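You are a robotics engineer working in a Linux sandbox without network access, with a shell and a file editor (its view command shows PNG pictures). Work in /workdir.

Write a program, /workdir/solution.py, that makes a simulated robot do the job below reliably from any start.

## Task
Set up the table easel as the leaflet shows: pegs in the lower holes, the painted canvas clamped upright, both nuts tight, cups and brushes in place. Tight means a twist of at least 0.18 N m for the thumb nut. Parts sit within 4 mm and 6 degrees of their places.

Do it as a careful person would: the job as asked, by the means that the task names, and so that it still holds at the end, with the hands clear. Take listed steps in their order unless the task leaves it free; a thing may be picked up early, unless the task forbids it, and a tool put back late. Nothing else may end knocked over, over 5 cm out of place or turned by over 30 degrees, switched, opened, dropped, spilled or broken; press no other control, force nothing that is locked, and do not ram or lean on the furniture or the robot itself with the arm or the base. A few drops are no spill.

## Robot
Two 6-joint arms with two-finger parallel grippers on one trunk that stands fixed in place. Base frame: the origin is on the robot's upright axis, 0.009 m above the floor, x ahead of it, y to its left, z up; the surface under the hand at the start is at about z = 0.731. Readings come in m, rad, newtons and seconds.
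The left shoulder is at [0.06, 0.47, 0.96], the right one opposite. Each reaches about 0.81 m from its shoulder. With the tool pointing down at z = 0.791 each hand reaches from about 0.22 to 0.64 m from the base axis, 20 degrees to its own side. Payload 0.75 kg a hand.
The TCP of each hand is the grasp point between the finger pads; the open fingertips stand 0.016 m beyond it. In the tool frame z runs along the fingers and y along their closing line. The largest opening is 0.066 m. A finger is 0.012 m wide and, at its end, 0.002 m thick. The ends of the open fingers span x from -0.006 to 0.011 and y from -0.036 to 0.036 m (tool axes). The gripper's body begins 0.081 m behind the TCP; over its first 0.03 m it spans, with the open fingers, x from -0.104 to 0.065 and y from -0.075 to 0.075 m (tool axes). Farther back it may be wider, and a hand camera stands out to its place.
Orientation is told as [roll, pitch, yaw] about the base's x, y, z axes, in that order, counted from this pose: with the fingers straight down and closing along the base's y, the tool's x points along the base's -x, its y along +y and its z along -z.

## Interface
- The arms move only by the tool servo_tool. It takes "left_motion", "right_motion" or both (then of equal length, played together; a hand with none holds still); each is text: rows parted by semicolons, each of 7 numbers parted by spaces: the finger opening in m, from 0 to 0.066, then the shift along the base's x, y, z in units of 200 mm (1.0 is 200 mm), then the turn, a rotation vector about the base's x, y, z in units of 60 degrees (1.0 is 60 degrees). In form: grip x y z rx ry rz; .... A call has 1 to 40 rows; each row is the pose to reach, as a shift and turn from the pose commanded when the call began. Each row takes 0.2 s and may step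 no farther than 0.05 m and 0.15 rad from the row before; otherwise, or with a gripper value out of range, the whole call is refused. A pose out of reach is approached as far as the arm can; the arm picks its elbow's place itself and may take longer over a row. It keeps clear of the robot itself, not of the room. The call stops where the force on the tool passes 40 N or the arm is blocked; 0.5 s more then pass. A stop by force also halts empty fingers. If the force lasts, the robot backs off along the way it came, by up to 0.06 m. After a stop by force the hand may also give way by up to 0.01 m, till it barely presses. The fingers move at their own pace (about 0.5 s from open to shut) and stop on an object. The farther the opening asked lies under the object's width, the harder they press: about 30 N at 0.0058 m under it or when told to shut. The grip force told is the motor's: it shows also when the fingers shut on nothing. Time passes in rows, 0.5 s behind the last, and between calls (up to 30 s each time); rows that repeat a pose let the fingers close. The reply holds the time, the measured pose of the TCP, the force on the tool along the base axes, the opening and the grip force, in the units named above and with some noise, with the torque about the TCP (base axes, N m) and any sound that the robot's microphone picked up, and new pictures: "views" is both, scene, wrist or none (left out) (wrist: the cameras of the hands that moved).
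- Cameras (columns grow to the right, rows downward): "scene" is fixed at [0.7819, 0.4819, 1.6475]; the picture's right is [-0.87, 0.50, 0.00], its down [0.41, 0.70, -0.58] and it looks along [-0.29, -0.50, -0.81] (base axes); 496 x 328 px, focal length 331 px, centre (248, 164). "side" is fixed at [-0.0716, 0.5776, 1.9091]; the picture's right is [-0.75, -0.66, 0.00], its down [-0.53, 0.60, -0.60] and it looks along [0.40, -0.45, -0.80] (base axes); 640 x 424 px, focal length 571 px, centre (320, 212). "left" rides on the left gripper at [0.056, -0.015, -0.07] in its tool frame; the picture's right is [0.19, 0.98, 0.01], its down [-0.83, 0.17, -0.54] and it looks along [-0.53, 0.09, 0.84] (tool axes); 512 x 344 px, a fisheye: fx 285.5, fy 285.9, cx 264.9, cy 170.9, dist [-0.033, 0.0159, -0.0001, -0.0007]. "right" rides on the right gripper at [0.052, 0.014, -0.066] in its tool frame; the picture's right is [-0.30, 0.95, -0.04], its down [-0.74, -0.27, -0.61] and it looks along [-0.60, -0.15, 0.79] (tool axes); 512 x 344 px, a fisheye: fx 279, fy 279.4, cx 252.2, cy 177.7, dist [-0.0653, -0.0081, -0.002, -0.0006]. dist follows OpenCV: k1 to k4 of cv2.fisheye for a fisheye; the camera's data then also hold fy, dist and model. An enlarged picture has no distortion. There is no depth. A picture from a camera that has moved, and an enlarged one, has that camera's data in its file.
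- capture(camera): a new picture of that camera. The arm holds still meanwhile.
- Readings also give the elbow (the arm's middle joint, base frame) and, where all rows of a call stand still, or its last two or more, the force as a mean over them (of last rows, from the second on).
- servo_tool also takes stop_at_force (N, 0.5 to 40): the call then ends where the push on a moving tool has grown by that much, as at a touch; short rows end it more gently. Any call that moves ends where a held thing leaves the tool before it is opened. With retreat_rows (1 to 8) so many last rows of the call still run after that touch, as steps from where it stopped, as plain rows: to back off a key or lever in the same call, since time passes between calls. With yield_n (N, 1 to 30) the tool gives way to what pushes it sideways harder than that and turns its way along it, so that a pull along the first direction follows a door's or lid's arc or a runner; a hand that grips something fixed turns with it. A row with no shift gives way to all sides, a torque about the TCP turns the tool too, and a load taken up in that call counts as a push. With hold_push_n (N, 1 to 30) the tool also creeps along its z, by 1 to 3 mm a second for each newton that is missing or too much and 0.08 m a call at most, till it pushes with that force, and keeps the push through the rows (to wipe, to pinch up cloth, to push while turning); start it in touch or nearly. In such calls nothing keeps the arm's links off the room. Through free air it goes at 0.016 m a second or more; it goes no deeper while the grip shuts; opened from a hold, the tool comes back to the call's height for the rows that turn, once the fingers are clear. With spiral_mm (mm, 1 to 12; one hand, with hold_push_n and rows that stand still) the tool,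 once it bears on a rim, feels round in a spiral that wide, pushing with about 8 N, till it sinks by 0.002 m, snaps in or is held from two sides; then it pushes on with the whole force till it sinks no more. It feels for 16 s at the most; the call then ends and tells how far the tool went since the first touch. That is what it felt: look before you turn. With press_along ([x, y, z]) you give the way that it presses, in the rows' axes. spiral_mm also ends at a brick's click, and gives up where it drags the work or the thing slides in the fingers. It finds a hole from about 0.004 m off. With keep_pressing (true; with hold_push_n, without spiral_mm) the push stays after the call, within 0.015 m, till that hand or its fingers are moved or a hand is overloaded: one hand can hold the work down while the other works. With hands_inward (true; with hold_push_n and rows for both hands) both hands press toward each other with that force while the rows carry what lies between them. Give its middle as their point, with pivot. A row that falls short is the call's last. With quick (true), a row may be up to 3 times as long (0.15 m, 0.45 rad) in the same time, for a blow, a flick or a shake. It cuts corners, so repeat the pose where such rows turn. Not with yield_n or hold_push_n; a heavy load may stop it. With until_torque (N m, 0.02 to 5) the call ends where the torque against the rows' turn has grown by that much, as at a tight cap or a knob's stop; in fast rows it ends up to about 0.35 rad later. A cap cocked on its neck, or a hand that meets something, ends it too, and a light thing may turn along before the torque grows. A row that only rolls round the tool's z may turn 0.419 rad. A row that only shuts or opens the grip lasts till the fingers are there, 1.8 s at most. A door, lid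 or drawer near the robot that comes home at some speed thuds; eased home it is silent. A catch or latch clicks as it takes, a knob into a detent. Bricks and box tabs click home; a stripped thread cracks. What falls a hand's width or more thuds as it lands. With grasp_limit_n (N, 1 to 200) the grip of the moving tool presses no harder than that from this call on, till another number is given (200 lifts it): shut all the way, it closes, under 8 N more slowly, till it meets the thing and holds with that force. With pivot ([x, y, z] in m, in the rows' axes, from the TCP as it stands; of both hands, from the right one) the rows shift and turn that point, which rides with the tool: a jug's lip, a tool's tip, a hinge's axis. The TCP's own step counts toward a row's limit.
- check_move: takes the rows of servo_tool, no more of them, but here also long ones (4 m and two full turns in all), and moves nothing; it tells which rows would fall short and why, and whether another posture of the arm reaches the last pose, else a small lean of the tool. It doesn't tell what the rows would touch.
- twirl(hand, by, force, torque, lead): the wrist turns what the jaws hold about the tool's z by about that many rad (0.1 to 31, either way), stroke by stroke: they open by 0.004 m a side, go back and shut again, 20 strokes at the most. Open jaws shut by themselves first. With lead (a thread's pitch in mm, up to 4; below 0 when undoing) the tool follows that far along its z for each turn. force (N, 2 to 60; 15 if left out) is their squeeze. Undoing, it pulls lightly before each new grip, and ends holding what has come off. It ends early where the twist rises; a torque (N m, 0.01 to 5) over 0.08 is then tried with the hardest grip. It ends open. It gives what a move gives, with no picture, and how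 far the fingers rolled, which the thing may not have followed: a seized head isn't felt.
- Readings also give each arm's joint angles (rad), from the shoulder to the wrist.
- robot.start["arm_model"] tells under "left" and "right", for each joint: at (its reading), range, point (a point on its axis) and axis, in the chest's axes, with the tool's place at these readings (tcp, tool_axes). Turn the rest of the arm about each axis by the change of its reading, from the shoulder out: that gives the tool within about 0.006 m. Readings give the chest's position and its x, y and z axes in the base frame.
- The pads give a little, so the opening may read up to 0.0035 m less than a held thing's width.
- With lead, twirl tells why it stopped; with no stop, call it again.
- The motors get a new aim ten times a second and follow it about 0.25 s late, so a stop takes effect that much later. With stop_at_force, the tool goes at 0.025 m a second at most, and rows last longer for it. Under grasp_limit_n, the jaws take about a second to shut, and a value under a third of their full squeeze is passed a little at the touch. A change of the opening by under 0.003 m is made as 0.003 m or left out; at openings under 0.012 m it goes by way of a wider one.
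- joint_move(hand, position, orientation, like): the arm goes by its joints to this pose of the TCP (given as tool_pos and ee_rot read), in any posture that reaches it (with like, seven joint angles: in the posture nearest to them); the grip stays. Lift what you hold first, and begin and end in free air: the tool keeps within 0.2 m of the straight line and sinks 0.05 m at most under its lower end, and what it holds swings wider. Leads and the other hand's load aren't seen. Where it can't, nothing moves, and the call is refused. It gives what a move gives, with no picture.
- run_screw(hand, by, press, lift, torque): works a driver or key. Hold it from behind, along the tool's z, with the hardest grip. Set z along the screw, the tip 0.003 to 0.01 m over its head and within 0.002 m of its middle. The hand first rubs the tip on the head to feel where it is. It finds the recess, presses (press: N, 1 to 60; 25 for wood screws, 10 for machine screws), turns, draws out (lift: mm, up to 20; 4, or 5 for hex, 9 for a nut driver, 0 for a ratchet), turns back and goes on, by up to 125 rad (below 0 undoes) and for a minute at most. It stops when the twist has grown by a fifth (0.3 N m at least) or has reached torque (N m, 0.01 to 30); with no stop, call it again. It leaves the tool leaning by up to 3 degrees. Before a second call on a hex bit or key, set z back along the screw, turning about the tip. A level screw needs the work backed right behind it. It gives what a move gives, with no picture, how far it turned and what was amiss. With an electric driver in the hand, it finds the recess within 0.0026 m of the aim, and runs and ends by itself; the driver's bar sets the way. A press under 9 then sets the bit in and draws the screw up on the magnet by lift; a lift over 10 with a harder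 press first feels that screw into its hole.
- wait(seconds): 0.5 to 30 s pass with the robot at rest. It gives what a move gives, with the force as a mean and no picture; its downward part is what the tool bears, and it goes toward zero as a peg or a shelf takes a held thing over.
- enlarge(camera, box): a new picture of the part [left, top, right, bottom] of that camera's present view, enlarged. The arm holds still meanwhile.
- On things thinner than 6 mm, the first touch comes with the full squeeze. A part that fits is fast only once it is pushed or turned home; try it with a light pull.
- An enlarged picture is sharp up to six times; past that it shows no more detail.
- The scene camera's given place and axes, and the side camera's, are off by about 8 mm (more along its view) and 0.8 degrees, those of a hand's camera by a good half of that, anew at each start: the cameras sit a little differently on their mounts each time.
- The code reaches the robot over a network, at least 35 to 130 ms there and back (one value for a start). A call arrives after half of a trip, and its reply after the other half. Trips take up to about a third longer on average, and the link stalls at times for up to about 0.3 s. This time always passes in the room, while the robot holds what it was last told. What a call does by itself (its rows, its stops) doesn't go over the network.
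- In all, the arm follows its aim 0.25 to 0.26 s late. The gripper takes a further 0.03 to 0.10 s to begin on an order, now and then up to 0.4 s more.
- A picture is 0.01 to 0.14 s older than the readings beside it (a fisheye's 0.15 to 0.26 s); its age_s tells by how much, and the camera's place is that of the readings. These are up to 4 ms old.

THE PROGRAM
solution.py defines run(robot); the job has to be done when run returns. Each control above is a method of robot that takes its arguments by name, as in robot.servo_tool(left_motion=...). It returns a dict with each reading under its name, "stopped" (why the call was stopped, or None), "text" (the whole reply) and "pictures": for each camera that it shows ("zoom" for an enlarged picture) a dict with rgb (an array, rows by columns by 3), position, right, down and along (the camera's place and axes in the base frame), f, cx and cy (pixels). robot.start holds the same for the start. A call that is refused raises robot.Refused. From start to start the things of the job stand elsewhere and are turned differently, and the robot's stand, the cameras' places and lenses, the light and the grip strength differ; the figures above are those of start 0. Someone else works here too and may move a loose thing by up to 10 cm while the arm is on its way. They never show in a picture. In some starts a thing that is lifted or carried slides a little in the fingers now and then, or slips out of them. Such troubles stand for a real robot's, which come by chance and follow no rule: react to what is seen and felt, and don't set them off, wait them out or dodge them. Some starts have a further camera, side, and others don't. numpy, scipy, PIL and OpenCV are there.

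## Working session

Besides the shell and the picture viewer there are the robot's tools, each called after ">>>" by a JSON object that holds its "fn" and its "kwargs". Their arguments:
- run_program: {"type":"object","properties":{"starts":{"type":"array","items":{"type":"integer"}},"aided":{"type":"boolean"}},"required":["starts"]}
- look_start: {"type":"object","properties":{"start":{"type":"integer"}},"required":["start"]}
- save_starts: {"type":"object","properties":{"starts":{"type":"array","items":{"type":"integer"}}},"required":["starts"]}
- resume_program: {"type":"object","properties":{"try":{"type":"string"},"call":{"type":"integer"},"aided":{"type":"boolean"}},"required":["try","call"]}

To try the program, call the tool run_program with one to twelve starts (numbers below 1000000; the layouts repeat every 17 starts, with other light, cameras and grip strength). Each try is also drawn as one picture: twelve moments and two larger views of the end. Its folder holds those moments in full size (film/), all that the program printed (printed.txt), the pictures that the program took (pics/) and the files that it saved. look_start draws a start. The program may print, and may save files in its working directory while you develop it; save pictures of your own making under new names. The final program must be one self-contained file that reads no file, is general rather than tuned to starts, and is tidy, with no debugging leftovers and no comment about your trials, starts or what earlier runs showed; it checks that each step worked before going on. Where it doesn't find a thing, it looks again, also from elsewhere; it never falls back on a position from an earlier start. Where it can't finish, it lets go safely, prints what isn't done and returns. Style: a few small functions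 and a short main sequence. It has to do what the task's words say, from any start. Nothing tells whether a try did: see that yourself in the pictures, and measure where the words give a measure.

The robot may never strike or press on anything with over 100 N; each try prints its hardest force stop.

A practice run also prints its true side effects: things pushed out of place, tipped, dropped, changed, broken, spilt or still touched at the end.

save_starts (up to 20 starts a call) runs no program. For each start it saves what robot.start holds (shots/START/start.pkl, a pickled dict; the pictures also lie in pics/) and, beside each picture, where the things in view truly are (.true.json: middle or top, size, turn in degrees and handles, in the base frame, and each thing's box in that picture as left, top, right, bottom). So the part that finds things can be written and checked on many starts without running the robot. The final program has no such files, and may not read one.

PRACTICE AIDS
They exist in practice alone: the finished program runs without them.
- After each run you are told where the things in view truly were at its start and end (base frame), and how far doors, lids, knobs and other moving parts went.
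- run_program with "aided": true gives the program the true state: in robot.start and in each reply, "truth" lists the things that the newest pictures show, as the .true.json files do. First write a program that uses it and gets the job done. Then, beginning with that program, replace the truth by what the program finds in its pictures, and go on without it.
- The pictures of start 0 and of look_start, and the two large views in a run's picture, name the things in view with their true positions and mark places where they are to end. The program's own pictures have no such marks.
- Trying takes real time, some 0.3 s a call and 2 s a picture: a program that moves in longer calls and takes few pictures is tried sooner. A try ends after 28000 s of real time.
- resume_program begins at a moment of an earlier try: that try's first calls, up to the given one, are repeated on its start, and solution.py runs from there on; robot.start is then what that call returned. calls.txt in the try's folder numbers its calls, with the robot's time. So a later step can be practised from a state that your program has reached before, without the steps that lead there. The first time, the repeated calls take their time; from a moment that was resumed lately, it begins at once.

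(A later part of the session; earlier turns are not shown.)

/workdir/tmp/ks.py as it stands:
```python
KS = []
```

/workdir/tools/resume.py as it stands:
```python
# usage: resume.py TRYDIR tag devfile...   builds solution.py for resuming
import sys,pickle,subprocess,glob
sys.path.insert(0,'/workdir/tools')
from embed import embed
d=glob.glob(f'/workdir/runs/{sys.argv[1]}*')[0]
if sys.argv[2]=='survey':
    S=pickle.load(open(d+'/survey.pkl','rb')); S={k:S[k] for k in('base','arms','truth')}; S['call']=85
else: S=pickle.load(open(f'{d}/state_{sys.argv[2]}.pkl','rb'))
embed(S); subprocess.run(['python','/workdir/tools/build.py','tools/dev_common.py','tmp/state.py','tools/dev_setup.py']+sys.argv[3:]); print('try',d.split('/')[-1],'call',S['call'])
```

```bash
cd /workdir && cat src/f_bench.py src/g_search.py
```

```text
# ---------------------------------------------------------------- the bench

class Trouble(Exception):
    """A step did not work out."""


TABLE_GUESS = 0.742
OVERVIEWS = [((0.36, 0.10, 0.42), (0.40, 0.0)), ((0.30, 0.08, 0.40), (0.33, -0.03)), ((0.38, 0.16, 0.40), (0.46, 0.03))]


def slab(low, high, at=np.eye(4)):
    return Thing("furniture", Shape().solid(np.divide(low, MM), np.divide(high, MM)), at)


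def surroundings(mat):
    """What stands round the mat: the table, the wall, a cloth and the leaflet."""
    return [slab((-0.21, -0.7, -0.3), (0.7, 0.9, -0.006), mat), slab((-0.8, -1, -0.3), (0.7, -0.65, 1), mat),
            slab((0.16, -0.7, -0.1), (0.45, -0.42, 0.1), mat),
            slab((0, -0.2, -0.1), (0.2, 0.27, 0.31), mat @ hinge(1, 25 * DEG, (0.185, 0, -0.006)))]


class Seat(Thing):
    """Where a part goes on the base. It comes down its own z by depth (mm); mark is what it has to meet."""

    def __init__(self, name, base, at, depth, mark=BASE, play=2.5, leans=(0,), aside=0, forces=(0, 10)):
        super().__init__(name, SHAPES[name], at)
        self.holder, self.depth, self.mark, self.play, self.leans = base, depth * MM, mark, play * MM, np.array(leans) * DEG
        self.mark_name, self.forces = "base" if mark is BASE else "upright", forces
        self.seat, self.hover = self, np.array([0, -aside, depth + 14]) * MM


def mm(x, y, z, axes=None):
    return pose(np.array([x, y, z]) * MM, axes)


def leaflet_steps(base):
    feet = [socket @ mm(0, 0, SOCKET_FLOOR) for socket in SOCKETS]
    middle = feet[0] @ mm(60, 0, 0)
    posts = [Shape().join(SHAPES["upright"], foot) for foot in feet]
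    both = Shape().join(posts[0], np.eye(4)).join(posts[1], np.eye(4))
    peg = mm(0, 9, PEG_HOLES[0], turn(X * 90 * DEG))
    return [*(Seat("upright", base, foot, 35.4, play=1.4, forces=(0, 12, 25)) for foot in feet),
            Seat("cross rail", base, middle @ mm(0, 0, 35.4), STUD_TIP - 35.4, both),
            *(Seat("peg", base, foot @ peg, 16, post, play=1.4, forces=(0,)) for foot, post in zip(feet, posts)),
            Seat("ledge", base, middle @ mm(0, -10, 65.5), STUD_TIP - 65.5, both),
            Seat("canvas", base, middle @ mm(0, -14, 78.5), 7, both, leans=(2, 6, 10), aside=10, forces=(0,)),
            Seat("clamp", base, middle @ mm(0, -6.5, 172.5), STUD_TIP - 172.5, both),
            Seat("head rail", base, middle @ mm(0, 0, SHOULDER), STUD_TIP - SHOULDER, both),
            *(Seat("nut", base, foot @ mm(0, 0, STUD_TIP - 4), 4, post, play=1.4, forces=(0,)) for foot, post in zip(feet, posts)),
            *(Seat("cup", base, mm(*place, PLATE - 10), 10, play=1.4) for place in CUP_PLACES),
            *(Seat(name, base, mm(*place, PLATE - 16), 16, play=1.4) for name, place in BRUSH_PLACES.items())]


class Bench:
    """Both arms and what is known of the things before them."""

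    def __init__(self, robot):
        reply = dict(robot.start)
        self.arms = [Arm(robot, name, reply) for name in ("left", "right")]
        self.floor = TABLE_GUESS
        self.unexplored = [slab((0.2, -1, 0), (1, 1, self.floor + 0.15)), slab((0.5, -1, 0), (1, 1, self.floor + 0.26)),
                           slab((0.15, -1, 0), (1, -0.56, 2))]
        self.furniture = [slab((-0.3, -0.7, 0), (0.175, 0.7, 0.838)), slab((-0.3, -0.7, 0), (0.13, 0.7, 1))]
        self.base, self.mat = Thing("base", BASE, np.eye(4)), None
        self.things, self.sightings, self.last_seen = [], [], {}
        self.chance = np.random.default_rng(0)

    def other(self, arm):
        return self.arms[arm is self.arms[0]]

    def arm_for(self, thing):
        """The arm on a thing's side, with the other one out of its way."""
        arm = self.arms[int(thing.pose[1, 3] < 0)]
        self.park(self.other(arm))
        return arm

    def loads(self, arm):
        return [thing for thing in self.things if thing.holder is arm]

    def lose(self, part):
        self.last_seen[part.name] = part.pose[:3, 3]
        self.things.remove(part)

    def hand(self, arm):
        """Spheres that fill the hand and what it holds."""
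        loads = [placed(shape_beads(thing.shape), thing.local) for thing in self.loads(arm)]
        return np.vstack([hand_beads(arm, arm.opening)] + loads)

    def body(self, arm):
        return arm_beads(arm, arm.joints, hand_beads(arm, arm.reading("width")))

    def obstacles(self, arm):
        things = [thing for thing in self.things if thing.holder is not arm]
        return Obstacles(things + self.furniture + self.unexplored, self.body(self.other(arm)))

    def round_about(self, part):
        return Obstacles([thing for thing in self.things if thing is not part] + self.furniture)

    def free_spots(self, part):
        """Places on the mat away from everything but the part, the roomiest first."""
        spots = carry(self.mat.pose, np.mgrid[-150:151:15, -375:376:15, 0:1].reshape(3, -1).T * MM)
        room = Obstacles([thing for thing in self.things if thing is not part]).gap(np.insert(spots + Z * 0.03, 3, 0, 1)[:, None])
        level = cdist(spots, carry(self.mat.pose, MAT.rows[MAT.rows[:, 2] > 0.01, :3])).min(1) > 0.03
        return spots[[k for k in np.argsort(-room) if level[k] and room[k] > 0.035]]

    def stands(self, part):
        """Places where a small part can be set down to be taken anew."""
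        if part.name not in SMALL:
            return []
        holes = [Seat("peg", self.base, mm(*place, PLATE - 16), 16) for place in BRUSH_PLACES.values() if part.name == "peg"]
        plate = [Seat(part.name, self.base, mm(x, y, PLATE), 0) for x in (0, -78, 90) for y in (-56, 56)]
        spots = self.free_spots(part)
        mat = [Seat(part.name, None, pose(spot), 0) for y in (0, -0.15, 0.15) for spot in spots[abs(spots[:, 1] - y) < 0.08][:1]]
        return holes + plate + mat

    def go(self, arm, joints):
        path = route(arm, joints, self.obstacles(arm), self.hand(arm))
        if path is None or not arm.travel(path):
            raise Trouble(f"the {arm.name} arm found no free way")

    def park(self, arm):
        joints = arm.solve(pose((0.27, 0.04 + 0.48 * arm.side, self.floor + 0.34), TOOL_DOWN))
        if abs(joints - arm.joints).max() > 0.3:
            self.go(arm, joints)

    def overview(self, arm):
        """Wide pictures of the middle of the table, from high up."""
        self.park(self.other(arm))
        views = []
        for eye, target in OVERVIEWS:
            mirror, up = np.array([1, arm.side, 1]), Z * self.floor
            self.go(arm, arm.solve(sighting_pose(arm, eye * mirror + up, np.r_[target, 0] * mirror + up)))
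            views.append(arm.picture())
        return views

    def zoom(self, arm, points):
        arm.lens.pose = arm.pose @ arm.mount
        view = arm.picture(box_around(arm.lens, points))
        for sphere in self.body(self.other(arm)):
            radius = 1.2 * view.focus[0] * sphere[3] / norm(sphere[:3] - view.pose[:3, 3])
            cv2.circle(view.free, np.clip(view.pixels(sphere[:3]), -9999, 9999).astype(int).tolist(), int(radius), 0, -1)
        if self.mat:
            self.balance(view)
        return view

    def balance(self, view):
        """Take the mat's colour, as this camera shows it, as the view's measure for colours."""
        places = carry(self.mat.pose, np.mgrid[-160:161:8, -390:391:8, 0:1].reshape(3, -1).T * MM)
        pixels = view.pixels(places[Obstacles(self.things).gap(np.insert(places, 3, 0, 1)[:, None]) > 0.015])
        pixels = pixels[view.shows(pixels)]
        if len(pixels) > 300:
            view.arm.casts.append(np.median(chroma(sample(view.blurred(1), pixels)), 0))
        view.cast = np.median(view.arm.casts or [view.cast], 0)

    def look(self, arm, points, subjects=(), earlier=(), steep=0.4):
        """An enlarged picture of some points, from a place with a free sight that differs from the earlier views'."""
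        target, count = points.mean(0), 6000
        outward = unit(self.chance.normal(size=(count, 3)) + 2 * steep * Z)
        far = 0.13 + 0.26 * self.chance.uniform(size=count) ** 2
        eyes = target + outward * (far[:, None] + 0.4 * norm(np.ptp(points, axis=0)))
        joints = arm.solve(sighting_pose(arm, eyes, target, self.chance.uniform(-np.pi, np.pi, count)))
        cost = norm((joints - arm.joints) * (1, 1, 1, 0.4, 0.5, 0.3)) + 25 * np.maximum(far - 0.2, 0)
        cost += 8 * np.maximum(steep - outward[:, 2], 0) / (1.4 - steep)
        for view in earlier:
            cost += 4 * (outward @ unit(view.pose[:3, 3] - target)) ** 4
        near = np.flatnonzero(leeway(joints) > 0.08)
        near = near[cost[near].argsort()]
        near = near[self.obstacles(arm).gap(arm_beads(arm, joints[near], self.hand(arm))) > 0.025][:120]
        if not len(near):
            raise Trouble(f"the {arm.name} camera has no place to look from")
        rays = points[:, None] + np.geomspace(0.06, 1, 16)[:, None] * (eyes[near, None, None] - points[:, None])
        covers = Obstacles([thing for thing in self.things if thing not in subjects] + self.furniture, self.body(self.other(arm)))
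        hidden = (covers.gap(np.insert(rays, 3, 0, -1)) < 2 * MM).mean(1)
        self.go(arm, joints[near[(cost[near] + 6 * hidden).argmin()]])
        return self.zoom(arm, points)

    def look_twice(self, arm, points, subjects):
        first = self.look(arm, points, subjects)
        return [first, self.look(arm, points, subjects, [first])]

    def refit(self, thing, views, spread, about=None, reach=5 * MM, tries=1):
        """Fit a thing anew in some views, with the other things as what may hide it; from other guesses if need be."""
        covers = [(other.shape, other.pose) for other in self.things
                  if other is not thing and norm(other.pose[:3, 3] - thing.pose[:3, 3]) < 0.3] + [(MAT, shifted(self.mat.pose, -Z * 2 * MM))]
        about = thing.pose if about is None else about
        best = Fit(views, thing.shape, thing.pose, spread, about, covers, reach, 0.5 * MM)
        for _ in range(tries - 1):
            if best.support > 0.72:
                break
            guess = about @ nudged(np.eye(4), self.chance.normal(size=6) * spread * 1.5) @ inverse(about) @ thing.pose
            fit = Fit(views, thing.shape, guess, spread, about, covers, 2 * reach, 0.5 * MM)
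            fit = Fit(views, thing.shape, fit.pose, spread, about, covers, reach, 0.5 * MM)
            if fit.support > best.support + 0.05:
                best = fit
        return best

    def register(self, views, seat, part):
        """Shift the views' cameras so that each sees the seat's mark just where the model has it."""
        covers = [(thing.shape, thing.pose) for thing in self.things if thing is part or thing.name != seat.mark_name]
        for view in views:
            fit = Fit([view], seat.mark, self.base.pose, [0.002, 0.002, 0.0005] + [1e-4] * 3, view.pose, covers, 4 * MM)
            if fit.support > 0.4:
                view.pose = shifted(view.pose, self.base.pose[:3, 3] - fit.pose[:3, 3])

    def find_base(self, arm):
        """Make sure where the base stands now."""
        for attempt in range(3):
            view = self.look(arm, self.base.corners(0.02 + 0.04 * attempt) * (1, 1, 0) + Z * (self.floor + 0.03), [self.base])
            fit = self.refit(self.base, [view], ON_TABLE)
            if fit.support < 0.6:
                found = search_base(view, self.base.pose[:3, 3], 0.13, yaw_of(self.base.pose) + np.arange(-30, 31, 2) * DEG)
                self.base.pose = flat_pose(*found.pose[:2, 3], self.base.pose[2, 3], yaw_of(found.pose))
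                fit = self.refit(self.base, [view], ON_TABLE)
            if fit.support > 0.6:
                self.base.pose = fit.pose
                return
        raise Trouble("the base is not to be seen")

    def sight_base(self, view, span):
        """Fit the base in a view and keep the result for the calibration."""
        fit = search_base(view, self.base.pose[:3, 3], span, yaw_of(self.base.pose) + np.arange(-6, 7, 2) * DEG)
        if fit.support > 0.62 and fit.count > 330:
            self.sightings.append((view, inverse(view.pose) @ fit.pose, fit.knowledge))

    def calibrate(self):
        self.base.pose = calibrate(self.arms, self.sightings, self.base.pose)
        self.floor = self.base.pose[2, 3] - FEET * MM
        for view, _, _ in self.sightings:
            view.pose = view.arm.camera_for(view.told_joints)

    def varied_postures(self, arm, count):
        """Postures that differ as much as they can and all show the base."""
        chance, target = np.random.default_rng(1), carry(self.base.pose, (0, 0, 0.03))
        tools = [sighting_pose(arm, target + unit(chance.normal(size=3) * 0.8 + Z) * chance.uniform(0.28, 0.33),
                               target + self.base.pose[:3, 0] * chance.uniform(-0.04, 0.04), chance.uniform(-np.pi, np.pi))
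                 for _ in range(1500)]
        joints = arm.solve([tool for tool in tools if tool[2, 2] < -0.3])
        joints = joints[leeway(joints) > 0.1]
        joints = joints[self.obstacles(arm).gap(arm_beads(arm, joints, self.hand(arm))) > 0.04]
        chosen, weights = [arm.joints], (2, 2, 2, 1, 1.5, 0.5)
        for _ in range(count):
            chosen.append(joints[cdist(joints * weights, np.array(chosen) * weights).min(1).argmax()])
        return sorted(chosen[1:], key=lambda q: q[5])

    def survey(self):
        """Find the base, and calibrate the arms by looking at it from many sides."""
        views = self.overview(self.arms[0]) + self.overview(self.arms[1])
        fit = max((search_base(view, np.array([0.45, 0, self.floor]), 0.25, np.arange(0, 360, 3) * DEG)
                   for view in views[::2]), key=lambda fit: fit.support ** 2 * min(fit.count, 600))
        self.base.pose = fit.pose
        for view in views:
            self.sight_base(view, 0.06)
        self.calibrate()
        corners = np.array([(x, y, 0.02) for x in (-0.15, 0.15) for y in (-0.08, 0.08)])
        for arm in self.arms[::-1]:
            self.park(self.other(arm))
            for joints in self.varied_postures(arm, 5):
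                self.go(arm, joints)
                self.sight_base(self.zoom(arm, carry(self.base.pose, corners)), 0.03)
                self.calibrate()
        self.furnish([view for view, _, _ in self.sightings])

    def furnish(self, views):
        fit = search_mat(views, self.floor)
        if fit.support < 0.4:
            raise Trouble("the project board is not to be seen")
        self.mat, self.things = Thing("mat", MAT, fit.pose), [self.base]
        self.furniture = [self.mat] + self.furniture + surroundings(fit.pose)
        self.unexplored = [slab((-0.2, -0.6, 0), (0.4, 0.5, 0.125), fit.pose), slab((0.02, -0.2, 0), (0.4, 0.25, 0.24), fit.pose)]
        for view in views * 2:
            self.balance(view)

    def scan(self, places):
        """Overlapping pictures of the table round some places, from above."""
        views = []
        for place in sorted(places, key=lambda place: -place[1]):
            square = slab((-0.11, -0.11, 0), (0.11, 0.11, 0), pose((*place, self.floor + 0.02)))
            views.append(self.look(self.arm_for(square), square.corners(0), self.things + self.furniture, views[-1:], steep=0.93))
        return views


# ---------------------------------------------------------------- finding the parts

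SURE, LIKELY = 0.7, 0.5         # scores of a fit
TABLE_SPAN = (0.3, 0.56)


def colouring(views, shape, at):
    """From 0 to 1: whether the views show a shape's colour where it would be."""
    if shape.tint is None:
        return 1
    seen = []
    for view in views:
        pixels = view.pixels(carry(at, shape.spots))
        seen += list(likeness(chroma(sample(view.blurred(1), pixels[view.shows(pixels)])) - view.cast, shape.tint))
    return min(1.7 * sum(seen) / (len(seen) + 1), 1)


def lies(name):
    """The ways a part can rest on a level top, the usual one first."""
    rolls = {"upright": (0, 90), "canvas": (0, 90), "ledge": (0, 90, 180, 270), "clamp": (0, 90, 180, 270),
             "peg": (0, 105, 180), "nut": (0, 90, 180), "cup": (0, 90, 180)}.get(name, (0, 90))
    poses = [pose(axes=turn(X * roll * DEG)) for roll in rolls] + [hinge(1, np.pi / 2)] * (name == "upright")
    return [shifted(at, -Z * carry(at, SHAPES[name].rows[:, :3])[:, 2].min() * (at[2, 2] < 1)) for at in poses]


def best_views(views, thing, count=4):
    points = carry(thing.pose, thing.shape.rows[::5, :3])
    detail = [view.shows(view.pixels(points)).mean() * view.focus[0] / norm(points[0] - view.pose[:3, 3]) for view in views]
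    return [views[k] for k in np.argsort(detail)[-count:]]


def judge(bench, thing, views, tries):
    """Fit a thing to the views, and tell how well they bear it out."""
    tilt = 0.15 if thing.name in ("nut", "cup") else 0.04 if thing.name in RAILS or thing.pose[2, 2] < 0.9 else 0.015
    about = pose(carry(thing.pose, thing.shape.spots.mean(0)) if thing.shape.tint else thing.pose[:3, 3])
    fit = bench.refit(thing, views, [0.004, 0.004, 0.002, tilt, tilt, 0.03 if thing.name in RAILS + ("canvas",) else 0.15], about, tries=tries)
    thing.pose = fit.pose
    return fit.support * fit.count / (fit.count + 10) * colouring(views, thing.shape, fit.pose)


def likeliest(bench, grid, name, any_way=False):
    """The best match for a part among the free places of a grid: its score and the part."""
    found = []
    for floor in (bench.floor, bench.floor + (FEET + PLATE) * MM)[:1 + any_way]:
        places = np.insert(grid.places, [2, 2], [floor + 0.011, 0], 2)[..., None, :]
        free = Obstacles(bench.things + bench.furniture[1:]).gap(places) > 4 * MM
        free &= Obstacles([bench.base] + bench.furniture).gap(places - (0, 0, 0.02, 0)) < 2 * MM
        for lie in lies(name)[:None if any_way else 1] * int(free.any()):
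            lying = Shape().join(SHAPES[name], lie)
            period = 360 / len(spins(name)) if abs(lie[2, 2]) > 0.9 else 360
            scores, yaws = grid.match(lying, floor, np.arange(0, period, min(15, 0.3 / norm(lying.rows[:, :2]).max())) * DEG)
            for cell in grid.peaks(scores * free, 3 - any_way, 0.02):
                for spin in {"ledge": (0, 180), "clamp": (0, 180), "upright": (0, 45, 90, 135)}.get(name, (0,)):
                    thing = Thing(name, SHAPES[name], flat_pose(*grid.places[cell], floor, yaws[cell] + spin * DEG) @ lie)
                    found.append((judge(bench, thing, best_views(grid.views, thing), 1) + 0.3 * scores[cell], thing))
    thing = max(found, key=lambda entry: entry[0])[1]
    return judge(bench, thing, best_views(grid.views, thing), 10), thing


def turn_face_forward(canvas, views):
    """The painted face is the one that is not plain."""
    vote = 0
    for view in views:
        facing_side = unit(carry(inverse(canvas.pose), view.pose[:3, 3]))[1]
        face = np.mgrid[-66:67:4, 6:7, 20:93:4].reshape(3, -1).T * (1, np.sign(facing_side), 1) * MM
        pixels = view.pixels(carry(canvas.pose, face))
        colours = chroma(sample(view.blurred(1), pixels[view.shows(pixels)]))
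        if len(colours) and abs(facing_side) > 0.2:
            vote += facing_side * len(colours) * np.sign(np.median(norm(colours - np.median(colours, 0))) - 0.07)
    if vote > 0:
        canvas.pose = canvas.pose @ hinge(2, np.pi)


def search(bench, names, views, middle, span, any_way=False):
    """Add the named parts to the bench where the views show them; look closer where in doubt. Tells the rest."""
    grid, missing = Grid(views, middle[:2] - span, middle[:2] + span, 2 * MM), []
    for name in names:
        score, thing = likeliest(bench, grid, name, any_way)
        bench.things.append(thing)
        if 0.25 < score < SURE:
            score = judge(bench, thing, bench.look_twice(bench.arm_for(thing), thing.corners(0.015), [thing]), 10)
        if score < LIKELY:
            missing.append(bench.things.pop().name)
        elif name == "canvas":
            turn_face_forward(thing, views)
    return missing


def scan_table(bench):
    places = [carry(bench.mat.pose, (x, y, 0))[:2] for y in np.linspace(-0.42, 0.36, 6) for x in (-0.14, 0, 0.14)]
    return bench.scan(places)


def peer_behind(bench):
    """Pictures of the table behind the canvas, which hides it from the front."""
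    views = []
    for canvas in [thing for thing in bench.things if thing.name == "canvas" and not thing.holder]:
        for x in (-0.05, 0.05):
            patch = slab((-0.04, -0.04, 0), (0.04, 0.04, 0.02), shifted(canvas.pose @ pose(X * x), X * 0.05))
            views += bench.look_twice(bench.arm_for(patch), patch.corners(0), [])
    return views


def take_stock(bench, names):
    """Find the loose parts, the large ones first. Those that stay hidden are looked for again when they are needed."""
    names = sorted(names, key=lambda name: -sum(half.prod() for _, half in SHAPES[name].boxes))
    views = [view for view, _, _ in bench.sightings]
    for more_views in (scan_table, peer_behind, scan_table):
        if names:
            views += more_views(bench)
            names = search(bench, names, views, bench.mat.pose[:3, 3], TABLE_SPAN)
    bench.unexplored = []


def look_for(bench, name):
    """Search for a part round the place where it was seen last, then all over the table."""
    if name in bench.last_seen:
        middle = bench.last_seen.pop(name)
        views = bench.scan([middle[:2] + step for step in search_pattern(0.08, 7)])
        if any(not search(bench, [name], views, middle, 0.24, any_way) for any_way in (False, True)):
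            return
    views = scan_table(bench) + peer_behind(bench)
    if all(search(bench, [name], views, bench.mat.pose[:3, 3], TABLE_SPAN, any_way) for any_way in (False, True)):
        raise Trouble(f"the {name} is not to be found")


def locate(bench, part):
    """Make sure where a loose part lies."""
    for _ in range(2):
        known = part.pose
        if judge(bench, part, bench.look_twice(bench.arm_for(part), part.corners(0.012), [part]), 8) > LIKELY:
            return
        part.pose = known
    bench.lose(part)
    raise Trouble(f"the {part.name} has gone")
```

```bash
cd /workdir && cat src/h_skills.py src/i_nuts.py src/j_main.py
```

```text
# ---------------------------------------------------------------- handling

LOOSE = [0.005] * 3 + [0.05, 0.05, 0.15]
IN_HAND = [0.003, 0.001, 0.003, 0.003, 0.15, 0.003]
SHIFT_ONLY = [0.002] * 3 + [0.002] * 3
GRIP_FORCE = {"cup": 15, "canvas": 25}
EMPTY = 3 * MM                  # shut fingers that are nearer than this hold nothing


def round_point(centre, radius):
    return centre + np.vstack([np.eye(3), -np.eye(3)]) * radius


def update(bench, part, views, spread, about=None, reach=5 * MM):
    fit = bench.refit(part, views, spread, about, reach, tries=8)
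    if fit.support < 0.45:
        raise Trouble(f"the {part.name} is not where it should be")
    part.pose = fit.pose


def inspect(bench, arm, part):
    update(bench, part, bench.look_twice(arm, part.corners(0.012), [part]), LOOSE)


def holds(arm, width):
    return width - 0.005 < arm.reading("width") < width + 0.01


def take(bench, arm, part, grip, at):
    """Close the fingers on a part. at is the pose that it has in this grip."""
    turned = inverse(part.pose) @ at
    arm.opening = grip.opening
    if part.holder not in bench.arms:
        bench.park(bench.other(arm))
    bench.go(arm, arm.solve(at @ grip.tool @ STAND_OFF))
    update(bench, part, [bench.zoom(arm, part.corners(0.012))], SHIFT_ONLY)
    goal = part.pose @ turned @ grip.tool
    arm.slide(shifted(goal @ pose(-Z * 0.004), Z * MM))
    arm.settle(goal, goal[:3, 2], PAD, 0.8 * MM, tries=4)
    arm.grip(0, grasp_limit_n=GRIP_FORCE.get(part.name, 200))
    if not holds(arm, grip.width):
        let_go(arm, grip.opening)
        raise Trouble(f"the fingers missed the {part.name}")
    giver, way_out = part.holder, part.way_out()
    part.holder, part.local, part.seat = arm, inverse(grip.tool), None
    if giver in bench.arms:
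        let_go(giver)
        bench.park(giver)
    else:
        arm.slide(shifted(goal, way_out))
    check_hold(bench, arm, part)


def let_go(arm, opening=None):
    arm.relax()
    arm.grip(opening or min(float(arm.reading("width")) + RELEASE + 1 * MM, WIDE_OPEN))
    arm.slide(arm.pose @ STAND_OFF)


def check_hold(bench, arm, part):
    """See how the part sits in the fingers."""
    if arm.reading("width") < EMPTY:
        raise Trouble(f"the {part.name} has slipped from the fingers")
    fit = bench.refit(part, [arm.picture()], IN_HAND, arm.pose @ pose(PAD), 7 * MM)
    if fit.support > 0.6:
        part.pose = fit.pose


def line_up(bench, arm, part, seat, at):
    """Bring the part before its seat, and let the other hand's camera measure the one against the other."""
    other = bench.other(arm)
    at = inverse(bench.base.pose) @ at
    bench.find_base(other)
    at = bench.base.pose @ at
    bench.park(other)
    bench.go(arm, arm.solve(shifted(at, seat.pose[:3, :3] @ seat.hover) @ inverse(part.local)))
    mouth = seat.pose @ pose(Z * (seat.depth + 0.008))
    points = np.vstack([round_point(carry(mouth, (x, 0, 0)), 0.028) for x in ((-0.06, 0.06) if part.name in RAILS + ("canvas",) else (0,))])
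    views = bench.look_twice(other, points, [part] + [thing for thing in bench.things if thing.name == seat.mark_name])
    update(bench, part, views + [arm.picture()], IN_HAND, arm.pose @ pose(PAD))
    bench.register(views, seat, part)
    update(bench, part, views, SHIFT_ONLY, reach=3 * MM)
    bench.park(other)
    return at


class Descent:
    """A held part's way into its seat. Places are told in the seat's axes, from where the part is to end."""

    def __init__(self, arm, part, seat, at):
        self.arm, self.part, self.seat, self.at = arm, part, seat, at
        self.axes = seat.pose[:3, :3]

    @property
    def place(self):
        return (self.part.pose[:3, 3] - self.at[:3, 3]) @ self.axes

    def tool(self, aside, height):
        return shifted(self.at, self.axes @ np.r_[aside, height]) @ inverse(self.part.local)

    def move(self, aside, height, force=0, step=0.004):
        self.arm.bear(-self.axes[:, 2] * force, self.part.pose[:3, 3])
        self.arm.slide(self.tool(aside, height), step)
        return self.place[2]

    def poise(self, aside, height):
        self.move(aside, height + 4 * MM)
        self.arm.settle(self.tool(aside, height), -self.axes[:, 2], self.part.local[:3, 3], 0.45 * self.seat.play)

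    def sink(self, aside, force=0):
        """Go down in stages for as long as the part follows. Tells whether it got to the bottom."""
        while self.place[2] > -1 * MM:
            before = self.place[2]
            stage = 0.016 if 0.02 < before < self.seat.depth - 0.03 else 0.007
            if before - self.move(aside, max(before - stage, -4 * MM), force) < 2 * MM:
                break
        return self.place[2] < 2.5 * MM

    def run(self):
        """Where the part catches, lift it a little and try to one side."""
        height = self.seat.depth
        for aside in search_pattern(self.seat.play, 13):
            self.poise(aside, height + 3 * MM)
            for force in self.seat.forces:
                if self.sink(aside, force):
                    return True
                if self.place[2] > self.seat.depth - 1.5 * MM:
                    break
            height = self.place[2]
        self.move((0, 0), self.seat.hover[2], step=0.01)
        return False


def search_pattern(step, count):
    """Places in a plane: the middle, then round it."""
    rings = [(0, 0)] + [(1, angle) for angle in (0, 180, 120, 300, 240, 60)] + [(1.75, angle) for angle in range(30, 360, 60)]
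    return [step * radius * np.array([np.cos(angle * DEG), np.sin(angle * DEG)]) for radius, angle in rings[:count]]


def lower(arm, part, seat, at):
    """Lead the part down into its seat."""
    if not Descent(arm, part, seat, at).run():
        raise Trouble(f"the {part.name} sticks")


def set_down(bench, arm, part, seat, at):
    if seat.depth:
        at = line_up(bench, arm, part, seat, at)
    else:
        bench.go(arm, arm.solve(shifted(at, seat.hover) @ inverse(part.local)))
        check_hold(bench, arm, part)
    lower(arm, part, seat, at)
    part.pass_to(seat.holder)
    part.seat = seat
    let_go(arm)


def misplacement(bench, arm, part, seat):
    """How far the part is seen to lie from its seat, in the seat's axes."""
    for _ in range(3):
        views = bench.look_twice(arm, part.corners(0.018), [part])
        bench.register(views, seat, part)
        fit = bench.refit(part, views, LOOSE, tries=8)
        if fit.support > 0.45:
            part.pose = fit.pose
            return carry(inverse(seat.pose), fit.pose[:3, 3])
    bench.lose(part)
    raise Trouble(f"the {part.name} has not stayed in its place")


def confirm(bench, arm, part, seat):
    if norm(misplacement(bench, arm, part, seat)) > 3.5 * MM or part.pose[:3, 2] @ seat.pose[:3, 2] < np.cos(6 * DEG):
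        raise Trouble(f"the {part.name} does not sit right")
    part.local, part.fitted = seat.local, True


def lay_down(bench, arm, part):
    """Put a held part on a free spot of the mat, standing as usual if the hand can do that."""
    obstacles, above = bench.round_about(part), pose(Z * 0.04)
    turns = hinge(2, np.arange(24) * 15 * DEG)
    choices = np.vstack([pose(spot) @ turns @ lie for lie in lies(part.name) for spot in bench.free_spots(part)[::4]])
    choices = choices[obstacles.gap(placed(shape_beads(part.shape), pose(Z * 0.016) @ choices)) > 8 * MM]
    tools = choices @ inverse(part.local)
    costs = strain(arm, np.stack([above @ tools, tools, tools @ STAND_OFF], 1), obstacles, arm.reading("width") + ROOM)
    if not (costs < 1.2).any():
        raise Trouble(f"there is no room to lay the {part.name} down")
    tool = tools[np.argmax(costs < 1.2)]
    bench.go(arm, arm.solve(above @ tool))
    arm.slide(shifted(tool, Z * 8 * MM))
    arm.slide(shifted(tool, -Z * MM), 0.003)
    part.pass_to(None)
    let_go(arm)


def make_room(bench, part):
    """Move aside the loose thing that stands most in the way of a hand that reaches for the part."""
    def gap(thing):
        return Obstacles([thing]).gap(np.r_[part.pose[:3, 3] + Z * 0.08, 0][None])

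    loose = [thing for thing in bench.things if not thing.holder and thing not in (part, bench.base) and gap(thing) < 0.09]
    for thing in sorted(loose, key=gap):
        for arm in bench.arms:
            grips = usable_grips(arm, thing.name)
            costs, poses = pick_costs(arm, grips, thing, bench.round_about(thing))
            best = np.argmin(costs + [grip.cost for grip in grips])
            if np.isfinite(costs[best]):
                turned = inverse(thing.pose) @ poses[best]
                locate(bench, thing)
                take(bench, arm, thing, grips[best], thing.pose @ turned)
                return lay_down(bench, arm, thing)
    raise Trouble(f"no hand can get the {part.name} to its place")


def recover(bench):
    """After a mishap, take note of what the hands have lost."""
    for arm in bench.arms:
        if arm.reading("width") < EMPTY:
            for part in bench.loads(arm):
                bench.lose(part)
            arm.opening = WIDE_OPEN / 2


def fetch(bench, part, seat):
    """Take the part, and pass it on or set it down and take it anew, till a hand holds it fit for its seat."""
    for _ in range(9):
        if part.holder not in bench.arms:
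            locate(bench, part)
        plan = Plan(bench, part, seat)
        if np.isinf(plan.cost):
            lay_down(bench, part.holder, part) if part.holder in bench.arms else make_room(bench, part)
            continue
        arm, grip = plan.holds[plan.first]
        goal, at = plan.moves[plan.first]
        if part.holder is not arm:
            take(bench, arm, part, grip, plan.picks[plan.first])
        elif goal is seat:
            return arm, at
        elif isinstance(goal, Seat):
            set_down(bench, arm, part, goal, at)
        else:
            taker, grip = plan.holds[goal]
            bench.park(taker)
            bench.go(arm, arm.solve(at @ inverse(part.local)))
            inspect(bench, taker, part)
            take(bench, taker, part, grip, part.pose)
    raise Trouble(f"the {part.name} won't sit right in the hand")


# ---------------------------------------------------------------- turning the nuts

THREAD = 7 * MM                 # a nut's way from where it is set on to the head rail
SEATED, TIGHT, TOO_TIGHT = 0.04, 0.27, 0.5      # growth of the twist in a stroke; the grip itself may add 0.09


def best_stroke(bench, nut, home):
    """The arm, and the tool's poses in the nut's frame, for a long clockwise stroke at a small slant."""
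    obstacles, options = bench.round_about(nut), []
    for arm in bench.arms:
        for grip in usable_grips(arm, "nut"):
            tools = hinge(2, -np.arange(48) * 15 * DEG) @ shifted(grip.tool, (grip.tool[:3, 2] * (5, 5, 0) + 1.5 * Z) * MM)
            costs = strain(arm, home @ np.stack([tools, np.roll(tools, -1, 0)], 1)[:24], obstacles, grip.opening)
            for first, count in np.ndindex(24, 13):
                worst = np.roll(costs, -first)[:count].max(initial=0)
                options.append((10 * grip.cost + worst + 12 / (count + 0.1), arm, tools[first:first + count + 1]))
    _, arm, tools = min(options, key=lambda option: option[0])
    if len(tools) < 4:
        raise Trouble("no hand can turn the nut")
    return arm, tools


class Winder:
    """A hand that turns a nut stroke by stroke, swinging round the nut's axis."""

    def __init__(self, bench, nut, home):
        self.arm, tools = best_stroke(bench, nut, home)
        self.tool, self.span = tools[0], 15 * (len(tools) - 1)
        self.angle, self.home = self.span / 2, home
        self.arm.opening = 0.038
        bench.park(bench.other(self.arm))
        bench.go(self.arm, self.arm.solve(self.tool_at(self.angle, 0.03)))
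        update(bench, nut, [bench.zoom(self.arm, nut.corners(0.012))], LOOSE)
        self.home = home @ pose(carry(inverse(home), nut.pose[:3, 3]) * (1, 1, 0))
        self.arm.slide(self.tool_at(self.angle, 4 * MM))
        self.arm.settle(self.tool_at(self.angle), -home[:3, 2], PAD, 0.8 * MM, tries=4)

    def tool_at(self, angle, height=0):
        return self.home @ hinge(2, -angle * DEG, Z * height) @ self.tool

    def swing(self, angle, pace, **options):
        """Tells whether the hand got to the angle."""
        angles = np.linspace(self.angle, angle, int(abs(angle - self.angle) / pace) + 2)[1:]
        before, ended = self.arm.joints, self.arm.follow(self.arm.solve(self.tool_at(angles)), 0.03, **options)
        self.angle = angle - twist_to(self.tool_at(angle), self.arm.pose)[3:] @ self.home[:3, 2]
        if ended and self.arm.opening:
            self.arm.learn(before)
        return ended

    def stroke(self, length, pace, twist):
        """Grip, turn and open. Tells whether the twist grew by that much."""
        self.swing((self.span - length) / 2, 7)
        self.arm.grip(0, grasp_limit_n=200)
        gripped = holds(self.arm, 0.026)
        resisted = gripped and not self.swing((self.span + length) / 2, pace, until_torque=twist)
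        self.arm.grip(0.038)
        if not gripped:
            raise Trouble("the fingers missed the nut")
        return resisted

    def wind(self):
        """Run the nut down, then turn on till the fingers slip. Tells whether it is tight."""
        if not any(self.stroke(self.span, 6, SEATED) for _ in range(3600 // self.span)):
            return False
        for _ in range(2):
            self.stroke(36, 2, TOO_TIGHT)
        return any(self.stroke(36, 2, TIGHT) for _ in range(3))

    def leave(self):
        self.arm.slide(self.tool_at(self.angle, 0.03))


def tighten(bench, nut, seat):
    home = seat.pose @ pose(-Z * THREAD)
    for _ in range(4):
        winder = Winder(bench, nut, home)
        try:
            tight = winder.wind()
        finally:
            winder.leave()
        if abs(misplacement(bench, winder.arm, nut, seat)[2] + THREAD) < 2 * MM and tight:
            return
    raise Trouble("the nut is not tight")


# ---------------------------------------------------------------- the job

def loose_part(bench, seat):
    """A part for the seat: the one in hand, else the nearest. If none is known, it is searched for."""
    if all(thing.fitted for thing in bench.things if thing.name == seat.name):
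        look_for(bench, seat.name)
    return min((thing for thing in bench.things if thing.name == seat.name and not thing.fitted),
               key=lambda part: part.failures - 9 * bool(part.holder) + norm(part.pose[:3, 3] - seat.pose[:3, 3]))


def install(bench, seat, tries=6):
    """Get a part into its seat and see that it is there."""
    for left in range(tries)[::-1]:
        part = loose_part(bench, seat)
        try:
            arm, at = fetch(bench, part, seat)
            set_down(bench, arm, part, seat, at)
            confirm(bench, arm, part, seat)
            return part
        except Trouble:
            part.failures += 1
            if not left:
                raise
            recover(bench)


def withdraw(bench):
    """Lay down what the hands still hold, and take them out of the way."""
    for arm in bench.arms:
        with contextlib.suppress(Trouble, arm.robot.Refused):
            for part in bench.loads(arm):
                lay_down(bench, arm, part)
            bench.park(arm)


def run(robot):
    bench = Bench(robot)
    steps = leaflet_steps(bench.base)
    try:
        bench.survey()
        take_stock(bench, [seat.name for seat in steps])
        while steps:
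            part = install(bench, steps[0])
            if part.name == "nut":
                tighten(bench, part, steps[0])
            steps.pop(0)
    except (Trouble, robot.Refused) as trouble:
        print(f"Stopped: {trouble}. Not done: {', '.join(seat.name for seat in steps)}.")
    withdraw(bench)
```

```bash
cd /workdir && ls tools dev* 2>/dev/null; cat tools/full.sh tools/go.sh tools/ed.py tools/build.py; ls runs | tail -8; df -h /workdir | tail -1
```

```text
tools:
arm0.py
build.py
calib_geo.py
dev_common.py
dev_measure.py
dev_setup.py
dev_survey.py
dev_trace.py
ed.py
embed.py
full.sh
geo0.py
go.sh
last.sh
lib.py
lib0.py
mont.py
resume.py
sim.py
stack.py
stitch.py
truths.py
#!/bin/bash
cd /workdir; python tools/build.py tools/dev_common.py tools/dev_setup.py tools/dev_trace.py $@
#!/bin/bash
# go.sh TRY tag "steps"
echo "KS = [$3]" > /workdir/tmp/ks.py
python /workdir/tools/resume.py $1 $2 tools/dev_trace.py tmp/ks.py $4
def edit(p,*pairs):
    p='/workdir/'+p; s=open(p).read()
    for a,b in pairs:
        assert a in s,(p,a)
        s=s.replace(a,b)
    open(p,'w').write(s)
def between(p,a,b,new):
    p='/workdir/'+p; s=open(p).read(); i=s.index(a); j=s.index(b,i+1) if b else len(s)
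    open(p,'w').write(s[:i]+new+s[j:])
# usage: build.py [dev files...]  -> solution.py = src/*.py + dev files
import sys,glob
def source(): return ''.join(open(f).read() for f in sorted(glob.glob('/workdir/src/*.py')))
if __name__=='__main__':
    s=source()+''.join('\n'+open(f).read() for f in sys.argv[1:])
    compile(s,'solution.py','exec');open('/workdir/solution.py','w').write(s);print(len(s.split('\n')),'lines')
036_start32
037_start0
038_start0
039_start0
040_start0
041_start14
041_start3
041_start8
/dev/vda        252G  2.8G   79G   4% /
```

```bash
cd /workdir && cat tools/dev_common.py tools/dev_setup.py tools/dev_trace.py tools/resume.py tools/last.sh; tail -40 runs/041_start8/log.txt | cut -c1-200
```

```text
import pickle, time
np.set_printoptions(precision=2, suppress=True, linewidth=190)
U6 = np.repeat([MM, DEG], 3)
LOG = open('log.txt', 'w')
def log(*a): print(*a, file=LOG, flush=True)
def pack(v):
    return dict(rgb=v.rgb, pose=v.pose, focus=v.focus, centre=v.centre, dist=v.dist, arm=v.arm.name, opening=v.opening, told=v.told_joints, mount=v.arm.mount, told_mount=v.arm.told_mount)
def arm_state(a): return dict(offsets=a.offsets, shoulder=a.shoulder, mount=a.mount, aim=a.aim, way=a.way, opening=a.opening, lagv=(a.lag.values, a.lag.doubt), sure=a.sure, casts=a.casts)
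def true_pose(t): return flat_pose(*t['centre'][:2], t['foot_top_z'][0], t['yaw'] * DEG)
def kind_of(n): return {'easel upright':'upright','rest peg':'peg','picture ledge':'ledge','top clamp':'clamp','painted canvas':'canvas','dipper cup':'cup','thumb nut':'nut','easel base':'base'}.get(n,n.replace('stencil ',''))
class Counted:
    def __init__(s, robot, n=0): s.robot, s.n, s.start, s.talk = robot, n, robot.start, False
    def __getattr__(s, k):
        f = getattr(s.robot, k)
        if k == 'Refused': return f
        def call(**kw):
            s.n += 1; r = f(**kw)
            if r.get('truth'): s.truth = r['truth']
            if k not in ('capture', 'enlarge') and (r.get('stopped') or s.talk or any(l and not l.startswith(('left', 'right', 'chest', 'time', 'stops so far')) for l in r['text'].split('\n'))): 'torque grew' in str(r.get('stopped')) or log('CALL', s.n, k, [l[:300] for l in r['text'].split('\n') if not l.startswith(('left', 'right', 'chest', 'pic', 'time'))])
            return r
        return call
def resumed(robot):
    R = Counted(robot, STATE['call'])
    R.start = dict(robot.start, pictures={n: R.capture(camera=n)['pictures'][n] for n in ('left', 'right')})
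    R.start.update({k: v for k, v in R.wait(seconds=.5).items() if k != 'pictures'})
    b = MAIN(R)
    for a, s in zip(b.arms, STATE['arms']): a.__dict__.update(s)
    for a in b.arms:
        if hasattr(a, 'lagv'): a.lag.values, a.lag.doubt = a.lagv
    if 'things' in STATE:
        load_state(b, STATE)
    else:
        tr = STATE['truth']; W = shifted(STATE['base'], -Z * FEET * MM) @ inverse(true_pose(tr[0]))
        b.base = Thing('base', BASE, STATE['base']); b.floor = b.base.pose[2, 3] - FEET * MM
        b.things = [b.base] + [Thing(kind_of(t['name']), SHAPES[kind_of(t['name'])], W @ true_pose(t)) for t in tr[1:]]
        b.furniture += [slab((0.2, -1, 0), (1, 1, b.floor)), slab((max(t.pose[0, 3] for t in b.things if t.name == 'upright') + .05, -.2, 0), (1, .2, 1.02))]
    return b
def load_state(b, S):
    mk = lambda n, boxes, local: Thing(n, BASE if n == 'base' else MAT if n == 'mat' else SHAPES[n] if n in SHAPES else shape_of(boxes), local)
    b.things = [mk(n, bx, l) for n, bx, l, h in S['things']]; b.furniture = [mk(n, bx, l) for n, bx, l in S['furniture']]
    for t, (n, bx, l, h) in zip(b.things, S['things']): t.holder = None if h is None else (b.arms + b.things)[h]
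    for t, f in zip(b.things, S.get('fitted', [t.holder is b.things[0] for t in b.things])): t.fitted = f
    b.base = b.things[0]; b.floor = S['floor']; b.__dict__.update(S.get('more', {})); b.unexplored = []
    if b.furniture[0].name != 'mat': b.furniture.insert(0, Thing('mat', MAT, flat_pose(.505, -.036, b.floor, -3 * DEG)))
    b.mat = b.furniture[0]
def shape_of(boxes): s = Shape(); s.boxes = [x[:2] for x in boxes]; return s
def save(b, tag):
    R = b.arms[0].robot
    pickle.dump(dict(call=R.n, arms=[arm_state(a) for a in b.arms], floor=b.floor, fitted=[t.fitted for t in b.things], things=[(t.name, t.shape.boxes, t.local, (b.arms + b.things).index(t.holder) if t.holder else None) for t in b.things], furniture=[(t.name, t.shape.boxes, t.local) for t in b.furniture], more={k: getattr(b, k) for k in ('done',) if hasattr(b, k)}), open(f'state_{tag}.pkl', 'wb'))
    log('STATE', tag, 'call', R.n, 'time', b.arms[0].reply['time_s'])
SHOTS = [0]
def show(views, items, tag):
    ims = []
    for v in views:
        im = v.rgb[..., ::-1].copy(); im[v.free == 0] = im[v.free == 0] * .8 + (40, 0, 0)
        for sh, T in items:
            eye = carry(inverse(T), v.pose[:3, 3]); p = sh.outline(eye)[0]; p = p[~sh.hides(eye, p)]
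            for u in v.pixels(carry(T, p)):
                if abs(u).max() < 3000: cv2.circle(im, tuple((u * 4).round().astype(int).tolist()), 3, (0, 255, 0), -1, cv2.LINE_AA, 2)
        ims.append(cv2.resize(im, (im.shape[1] * 440 // im.shape[0], 440), interpolation=cv2.INTER_AREA))
    SHOTS[0] += 1; cv2.imwrite(f'v{SHOTS[0]:03d}_{tag}.jpg'.replace(' ', ''), np.hstack(ims))
import sys, traceback, resource
MAIN = Bench
BENCH = []
def now(): return f"[{BENCH[0].arms[0].robot.n} t{BENCH[0].arms[0].reply['time_s']:.0f} cpu{time.process_time():.0f}]"
def callers(): return [f.name for f in traceback.extract_stack() if f.name not in ('wrap', 'callers', '<genexpr>', '<lambda>')]
def wrap(owner, name):
    def deco(g):
        f = getattr(owner, name) if owner else globals()[name]
        def wrap(*a, **k): return g(f, *a, **k)
        setattr(owner, name, wrap) if owner else globals().__setitem__(name, wrap)
    return deco
@wrap(Trouble, '__init__')
def _(f, e, *a): f(e, *a); log('  TROUBLE', now(), a, [c for c in callers() if c != '_'][-6:])
@wrap(Bench, '__init__')
def _(f, b, r): BENCH[:] = [b]; f(b, r)
@wrap(Bench, 'refit')
def _(g, b, th, views, *a, **k):
    f = g(b, th, views, *a, **k); C = [c for c in callers() if c not in ('_', 'update', 'judge')]
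    if 'likeliest' in C: return f
    if f.support < .68 or C[-1] in ('misplacement', 'line_up'): show(views, [(th.shape, f.pose)], C[-1] + '_' + th.name)
    if f.support < .55: pickle.dump(dict(views=[dict(pack(v), free=v.free, cast=v.cast) for v in views], name=th.name, pose=th.pose, a=a, k=k, things=[(t.name, t.pose) for t in b.things if t is not th], mat=b.mat.pose), open(f'fit{SHOTS[0]:03d}.pkl', 'wb'))
    log('   ', SHOTS[0], C[-1], th.name, 'moved', (twist_to(th.pose, f.pose) / U6).round(1), 'sup', round(f.support, 2), f.count); return f
@wrap(Bench, 'register')
def _(f, b, views, seat, part):
    p = [v.pose[:3, 3].copy() for v in views]; f(b, views, seat, part); log('    register', *[((v.pose[:3, 3] - q) / MM).round(1) for v, q in zip(views, p)])
@wrap(None, 'likeliest')
def _(f, b, g, name, *a):
    s, t = f(b, g, name, *a); log('  likeliest', name, a, round(s, 2), (t.pose[:3, 3] / MM).round(), round(yaw_of(t.pose) / DEG), 'tilt', round(np.arccos(min(t.pose[2, 2], 1)) / DEG)); return s, t
@wrap(Plan, '__init__')
def _(f, p, b, part, seat):
    f(p, b, part, seat); a, g = p.holds[p.first]; m = p.moves.get(p.first, [None])[0]
    log('  plan', now(), part.name, round(p.cost, 2), a.name, 'pad', (carry(g.tool, PAD) / MM).round(), 'z', g.tool[:3, 2], 'y', g.tool[:3, 1].round(), 'seat' if m is seat else ('stand', m.local[:3, 3].round(3).tolist()) if isinstance(m, Seat) else m)
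@wrap(Descent, 'sink')
def _(f, d, aside, force=0):
    p = d.place / MM; r = f(d, aside, force); log('    sink', (np.array(aside) / MM).round(1), force, p.round(1), '->', (d.place / MM).round(1), (twist_to(d.at, d.part.pose)[3:] @ d.axes / DEG).round(1), 'F', (d.arm.reading('wrist_force') @ d.axes).round(), 'w', round(d.arm.reading('width') / MM, 1), d.arm.reading('grasp_force'), now()); return r
@wrap(None, 'misplacement')
def _(f, b, arm, part, seat):
    r = f(b, arm, part, seat); log('  MISPLACED', part.name, (r / MM).round(1), 'tilt', round(np.arccos(min(1, part.pose[:3, 2] @ seat.pose[:3, 2])) / DEG, 1)); return r
@wrap(Winder, 'stroke')
def _(f, w, *a):
    r = f(w, *a); w.count = getattr(w, 'count', 0) + 1
    if r or a[2] != SEATED or w.count % 8 == 1: log('    stroke', w.count, w.arm.name, a, r, round(w.angle), (carry(inverse(w.tool_at(w.angle)) @ w.arm.pose, PAD) - PAD) @ w.tool[:3, :3].T / MM, now())
    return r
@wrap(None, 'install')
def _(f, b, seat, *a):
    k = sum(t.fitted for t in b.things); save(b, f's{k}'); log('STEP', k, seat.name, now()); return f(b, seat, *a)
@wrap(None, 'tighten')
def _(f, b, *a): save(b, f'n{sum(t.fitted for t in b.things) - 1}'); return f(b, *a)
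@wrap(None, 'withdraw')
def _(f, b):
    save(b, 'end'); f(b); print('fitted', sum(t.fitted for t in b.things), now(), 'MB', resource.getrusage(0).ru_maxrss // 1000)
@wrap(None, 'take_stock')
def _(f, b, *a):
    E = np.array([twist_to(b.base.pose, v.pose @ s) / U6 for v, s, k in b.sightings]); log('SURVEY', len(E), np.sqrt((E ** 2).mean(0)), now()); f(b, *a)
@wrap(None, 'run')
def _(f, robot):
    try:
        if 'STATE' not in globals(): return f(Counted(robot))
        b = resumed(robot); S = leaflet_steps(b.base)
        for t in b.things:
            if t.holder is b.base: t.seat = min((s for s in S if s.name == t.name), key=lambda s: norm(s.pose[:3, 3] - t.pose[:3, 3]))
        try:
            for k in KS:
                part = next((t for t in b.things if t.fitted and t.seat is S[k]), None) or install(b, S[k])
                if part.name == 'nut': tighten(b, part, S[k])
        except Trouble as e: print(e)
        withdraw(b)
    except Exception: log(traceback.format_exc()); raise
# usage: resume.py TRYDIR tag devfile...   builds solution.py for resuming
import sys,pickle,subprocess,glob
sys.path.insert(0,'/workdir/tools')
from embed import embed
d=glob.glob(f'/workdir/runs/{sys.argv[1]}*')[0]
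if sys.argv[2]=='survey':
    S=pickle.load(open(d+'/survey.pkl','rb')); S={k:S[k] for k in('base','arms','truth')}; S['call']=85
else: S=pickle.load(open(f'{d}/state_{sys.argv[2]}.pkl','rb'))
embed(S); subprocess.run(['python','/workdir/tools/build.py','tools/dev_common.py','tmp/state.py','tools/dev_setup.py']+sys.argv[3:]); print('try',d.split('/')[-1],'call',S['call'])
#!/bin/bash
cat $(ls -d /workdir/runs/* | tail -1)/log.txt | cut -c1-${1:-200}
    stroke 3 right (36, 2, 0.5) False 78 [ 0.96  0.08 -1.33] [781 t1271 cpu123]
    stroke 4 right (36, 2, 0.27) False 78 [ 0.08  0.17 -0.56] [785 t1281 cpu123]
    stroke 5 right (36, 2, 0.27) False 78 [ 0.68  0.13 -0.88] [789 t1290 cpu123]
    stroke 6 right (36, 2, 0.27) False 78 [ 0.17  0.24 -0.07] [793 t1299 cpu123]
    register [0. 0. 0.] [0. 0. 0.]
    36 misplacement nut moved [ 0.3 -0.6 -0.8  1.4  0.2  6.8] sup 0.9 166
  MISPLACED nut [ 0.7  1.9 -0.6] tilt 0.2
    36 __init__ nut moved [-0.2  0.4  0.2  1.3  0.7  7.1] sup 0.85 82
    stroke 1 right (120, 6, 0.04) True 118 [ 2.87 -1.75  0.37] [810 t1323 cpu126]
    stroke 2 right (36, 2, 0.5) False 78 [ 0.85 -0.54  0.42] [816 t1337 cpu126]
    stroke 3 right (36, 2, 0.5) False 78 [0.39 0.49 1.36] [820 t1346 cpu126]
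    stroke 4 right (36, 2, 0.27) False 78 [-0.04  0.43 -0.81] [824 t1356 cpu126]
    stroke 5 right (36, 2, 0.27) False 78 [ 0.95  0.37 -0.48] [828 t1364 cpu126]
    stroke 6 right (36, 2, 0.27) False 78 [-0.43 -1.45 -0.92] [832 t1373 cpu126]
    register [0. 0. 0.] [0. 0. 0.]
    37 misplacement nut moved [ 0.2  1.2 -0.8 -1.8 -0.4 -7.8] sup 0.89 166
  MISPLACED nut [-0.8  2.5 -1.1] tilt 0.7
    37 __init__ nut moved [ 0.3  0.2  0.2 -0.5 -0.2 -2. ] sup 0.85 83
    stroke 1 right (120, 6, 0.04) False 120 [-0.25  1.24  3.63] [850 t1404 cpu128]
    stroke 3 right (120, 6, 0.04) True 118 [ 3.09 -0.32  0.07] [859 t1429 cpu128]
    stroke 4 right (36, 2, 0.5) False 78 [-0.04  0.65  0.9 ] [865 t1442 cpu128]
    stroke 5 right (36, 2, 0.5) False 78 [1.15 0.5  1.31] [869 t1452 cpu128]
    stroke 6 right (36, 2, 0.27) False 78 [1.57 0.6  0.52] [873 t1462 cpu128]
    stroke 7 right (36, 2, 0.27) False 78 [ 0.34 -0.32  3.33] [877 t1471 cpu128]
    stroke 8 right (36, 2, 0.27) False 78 [0.28 0.1  1.53] [881 t1480 cpu128]
    register [0. 0. 0.] [0. 0. 0.]
    38 misplacement nut moved [-0.2  0.  -1.3  0.9  0.3  3.7] sup 0.86 166
  MISPLACED nut [-1.   2.9 -2.2] tilt 0.6
    38 __init__ nut moved [ 0.  -0.1  0.1 -0.   0.1  1.2] sup 0.81 83
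    stroke 1 right (120, 6, 0.04) True 118 [ 1.84 -1.3  -0.76] [898 t1507 cpu130]
    stroke 2 right (36, 2, 0.5) False 78 [-0.84  0.37 -2.41] [904 t1520 cpu131]
    stroke 3 right (36, 2, 0.5) False 78 [-0.65 -0.1  -1.47] [908 t1528 cpu131]
    stroke 4 right (36, 2, 0.27) False 78 [1.89 0.45 0.27] [912 t1539 cpu131]
    stroke 5 right (36, 2, 0.27) False 78 [ 0.51 -0.09 -0.63] [916 t1548 cpu131]
    stroke 6 right (36, 2, 0.27) False 78 [-0.31 -0.46 -0.59] [920 t1558 cpu131]
    register [0. 0. 0.] [0. 0. 0.]
    39 misplacement nut moved [-0.3  0.  -0.7  1.4  0.4  6.6] sup 0.88 161
  MISPLACED nut [-1.   2.8 -2.8] tilt 0.7
  TROUBLE [927 t1567 cpu131] ('the nut is not tight',) ['_run_module_as_main', '_run_code', '<module>', 'run', 'tighten']
STATE end call 927 time 1567.2
```

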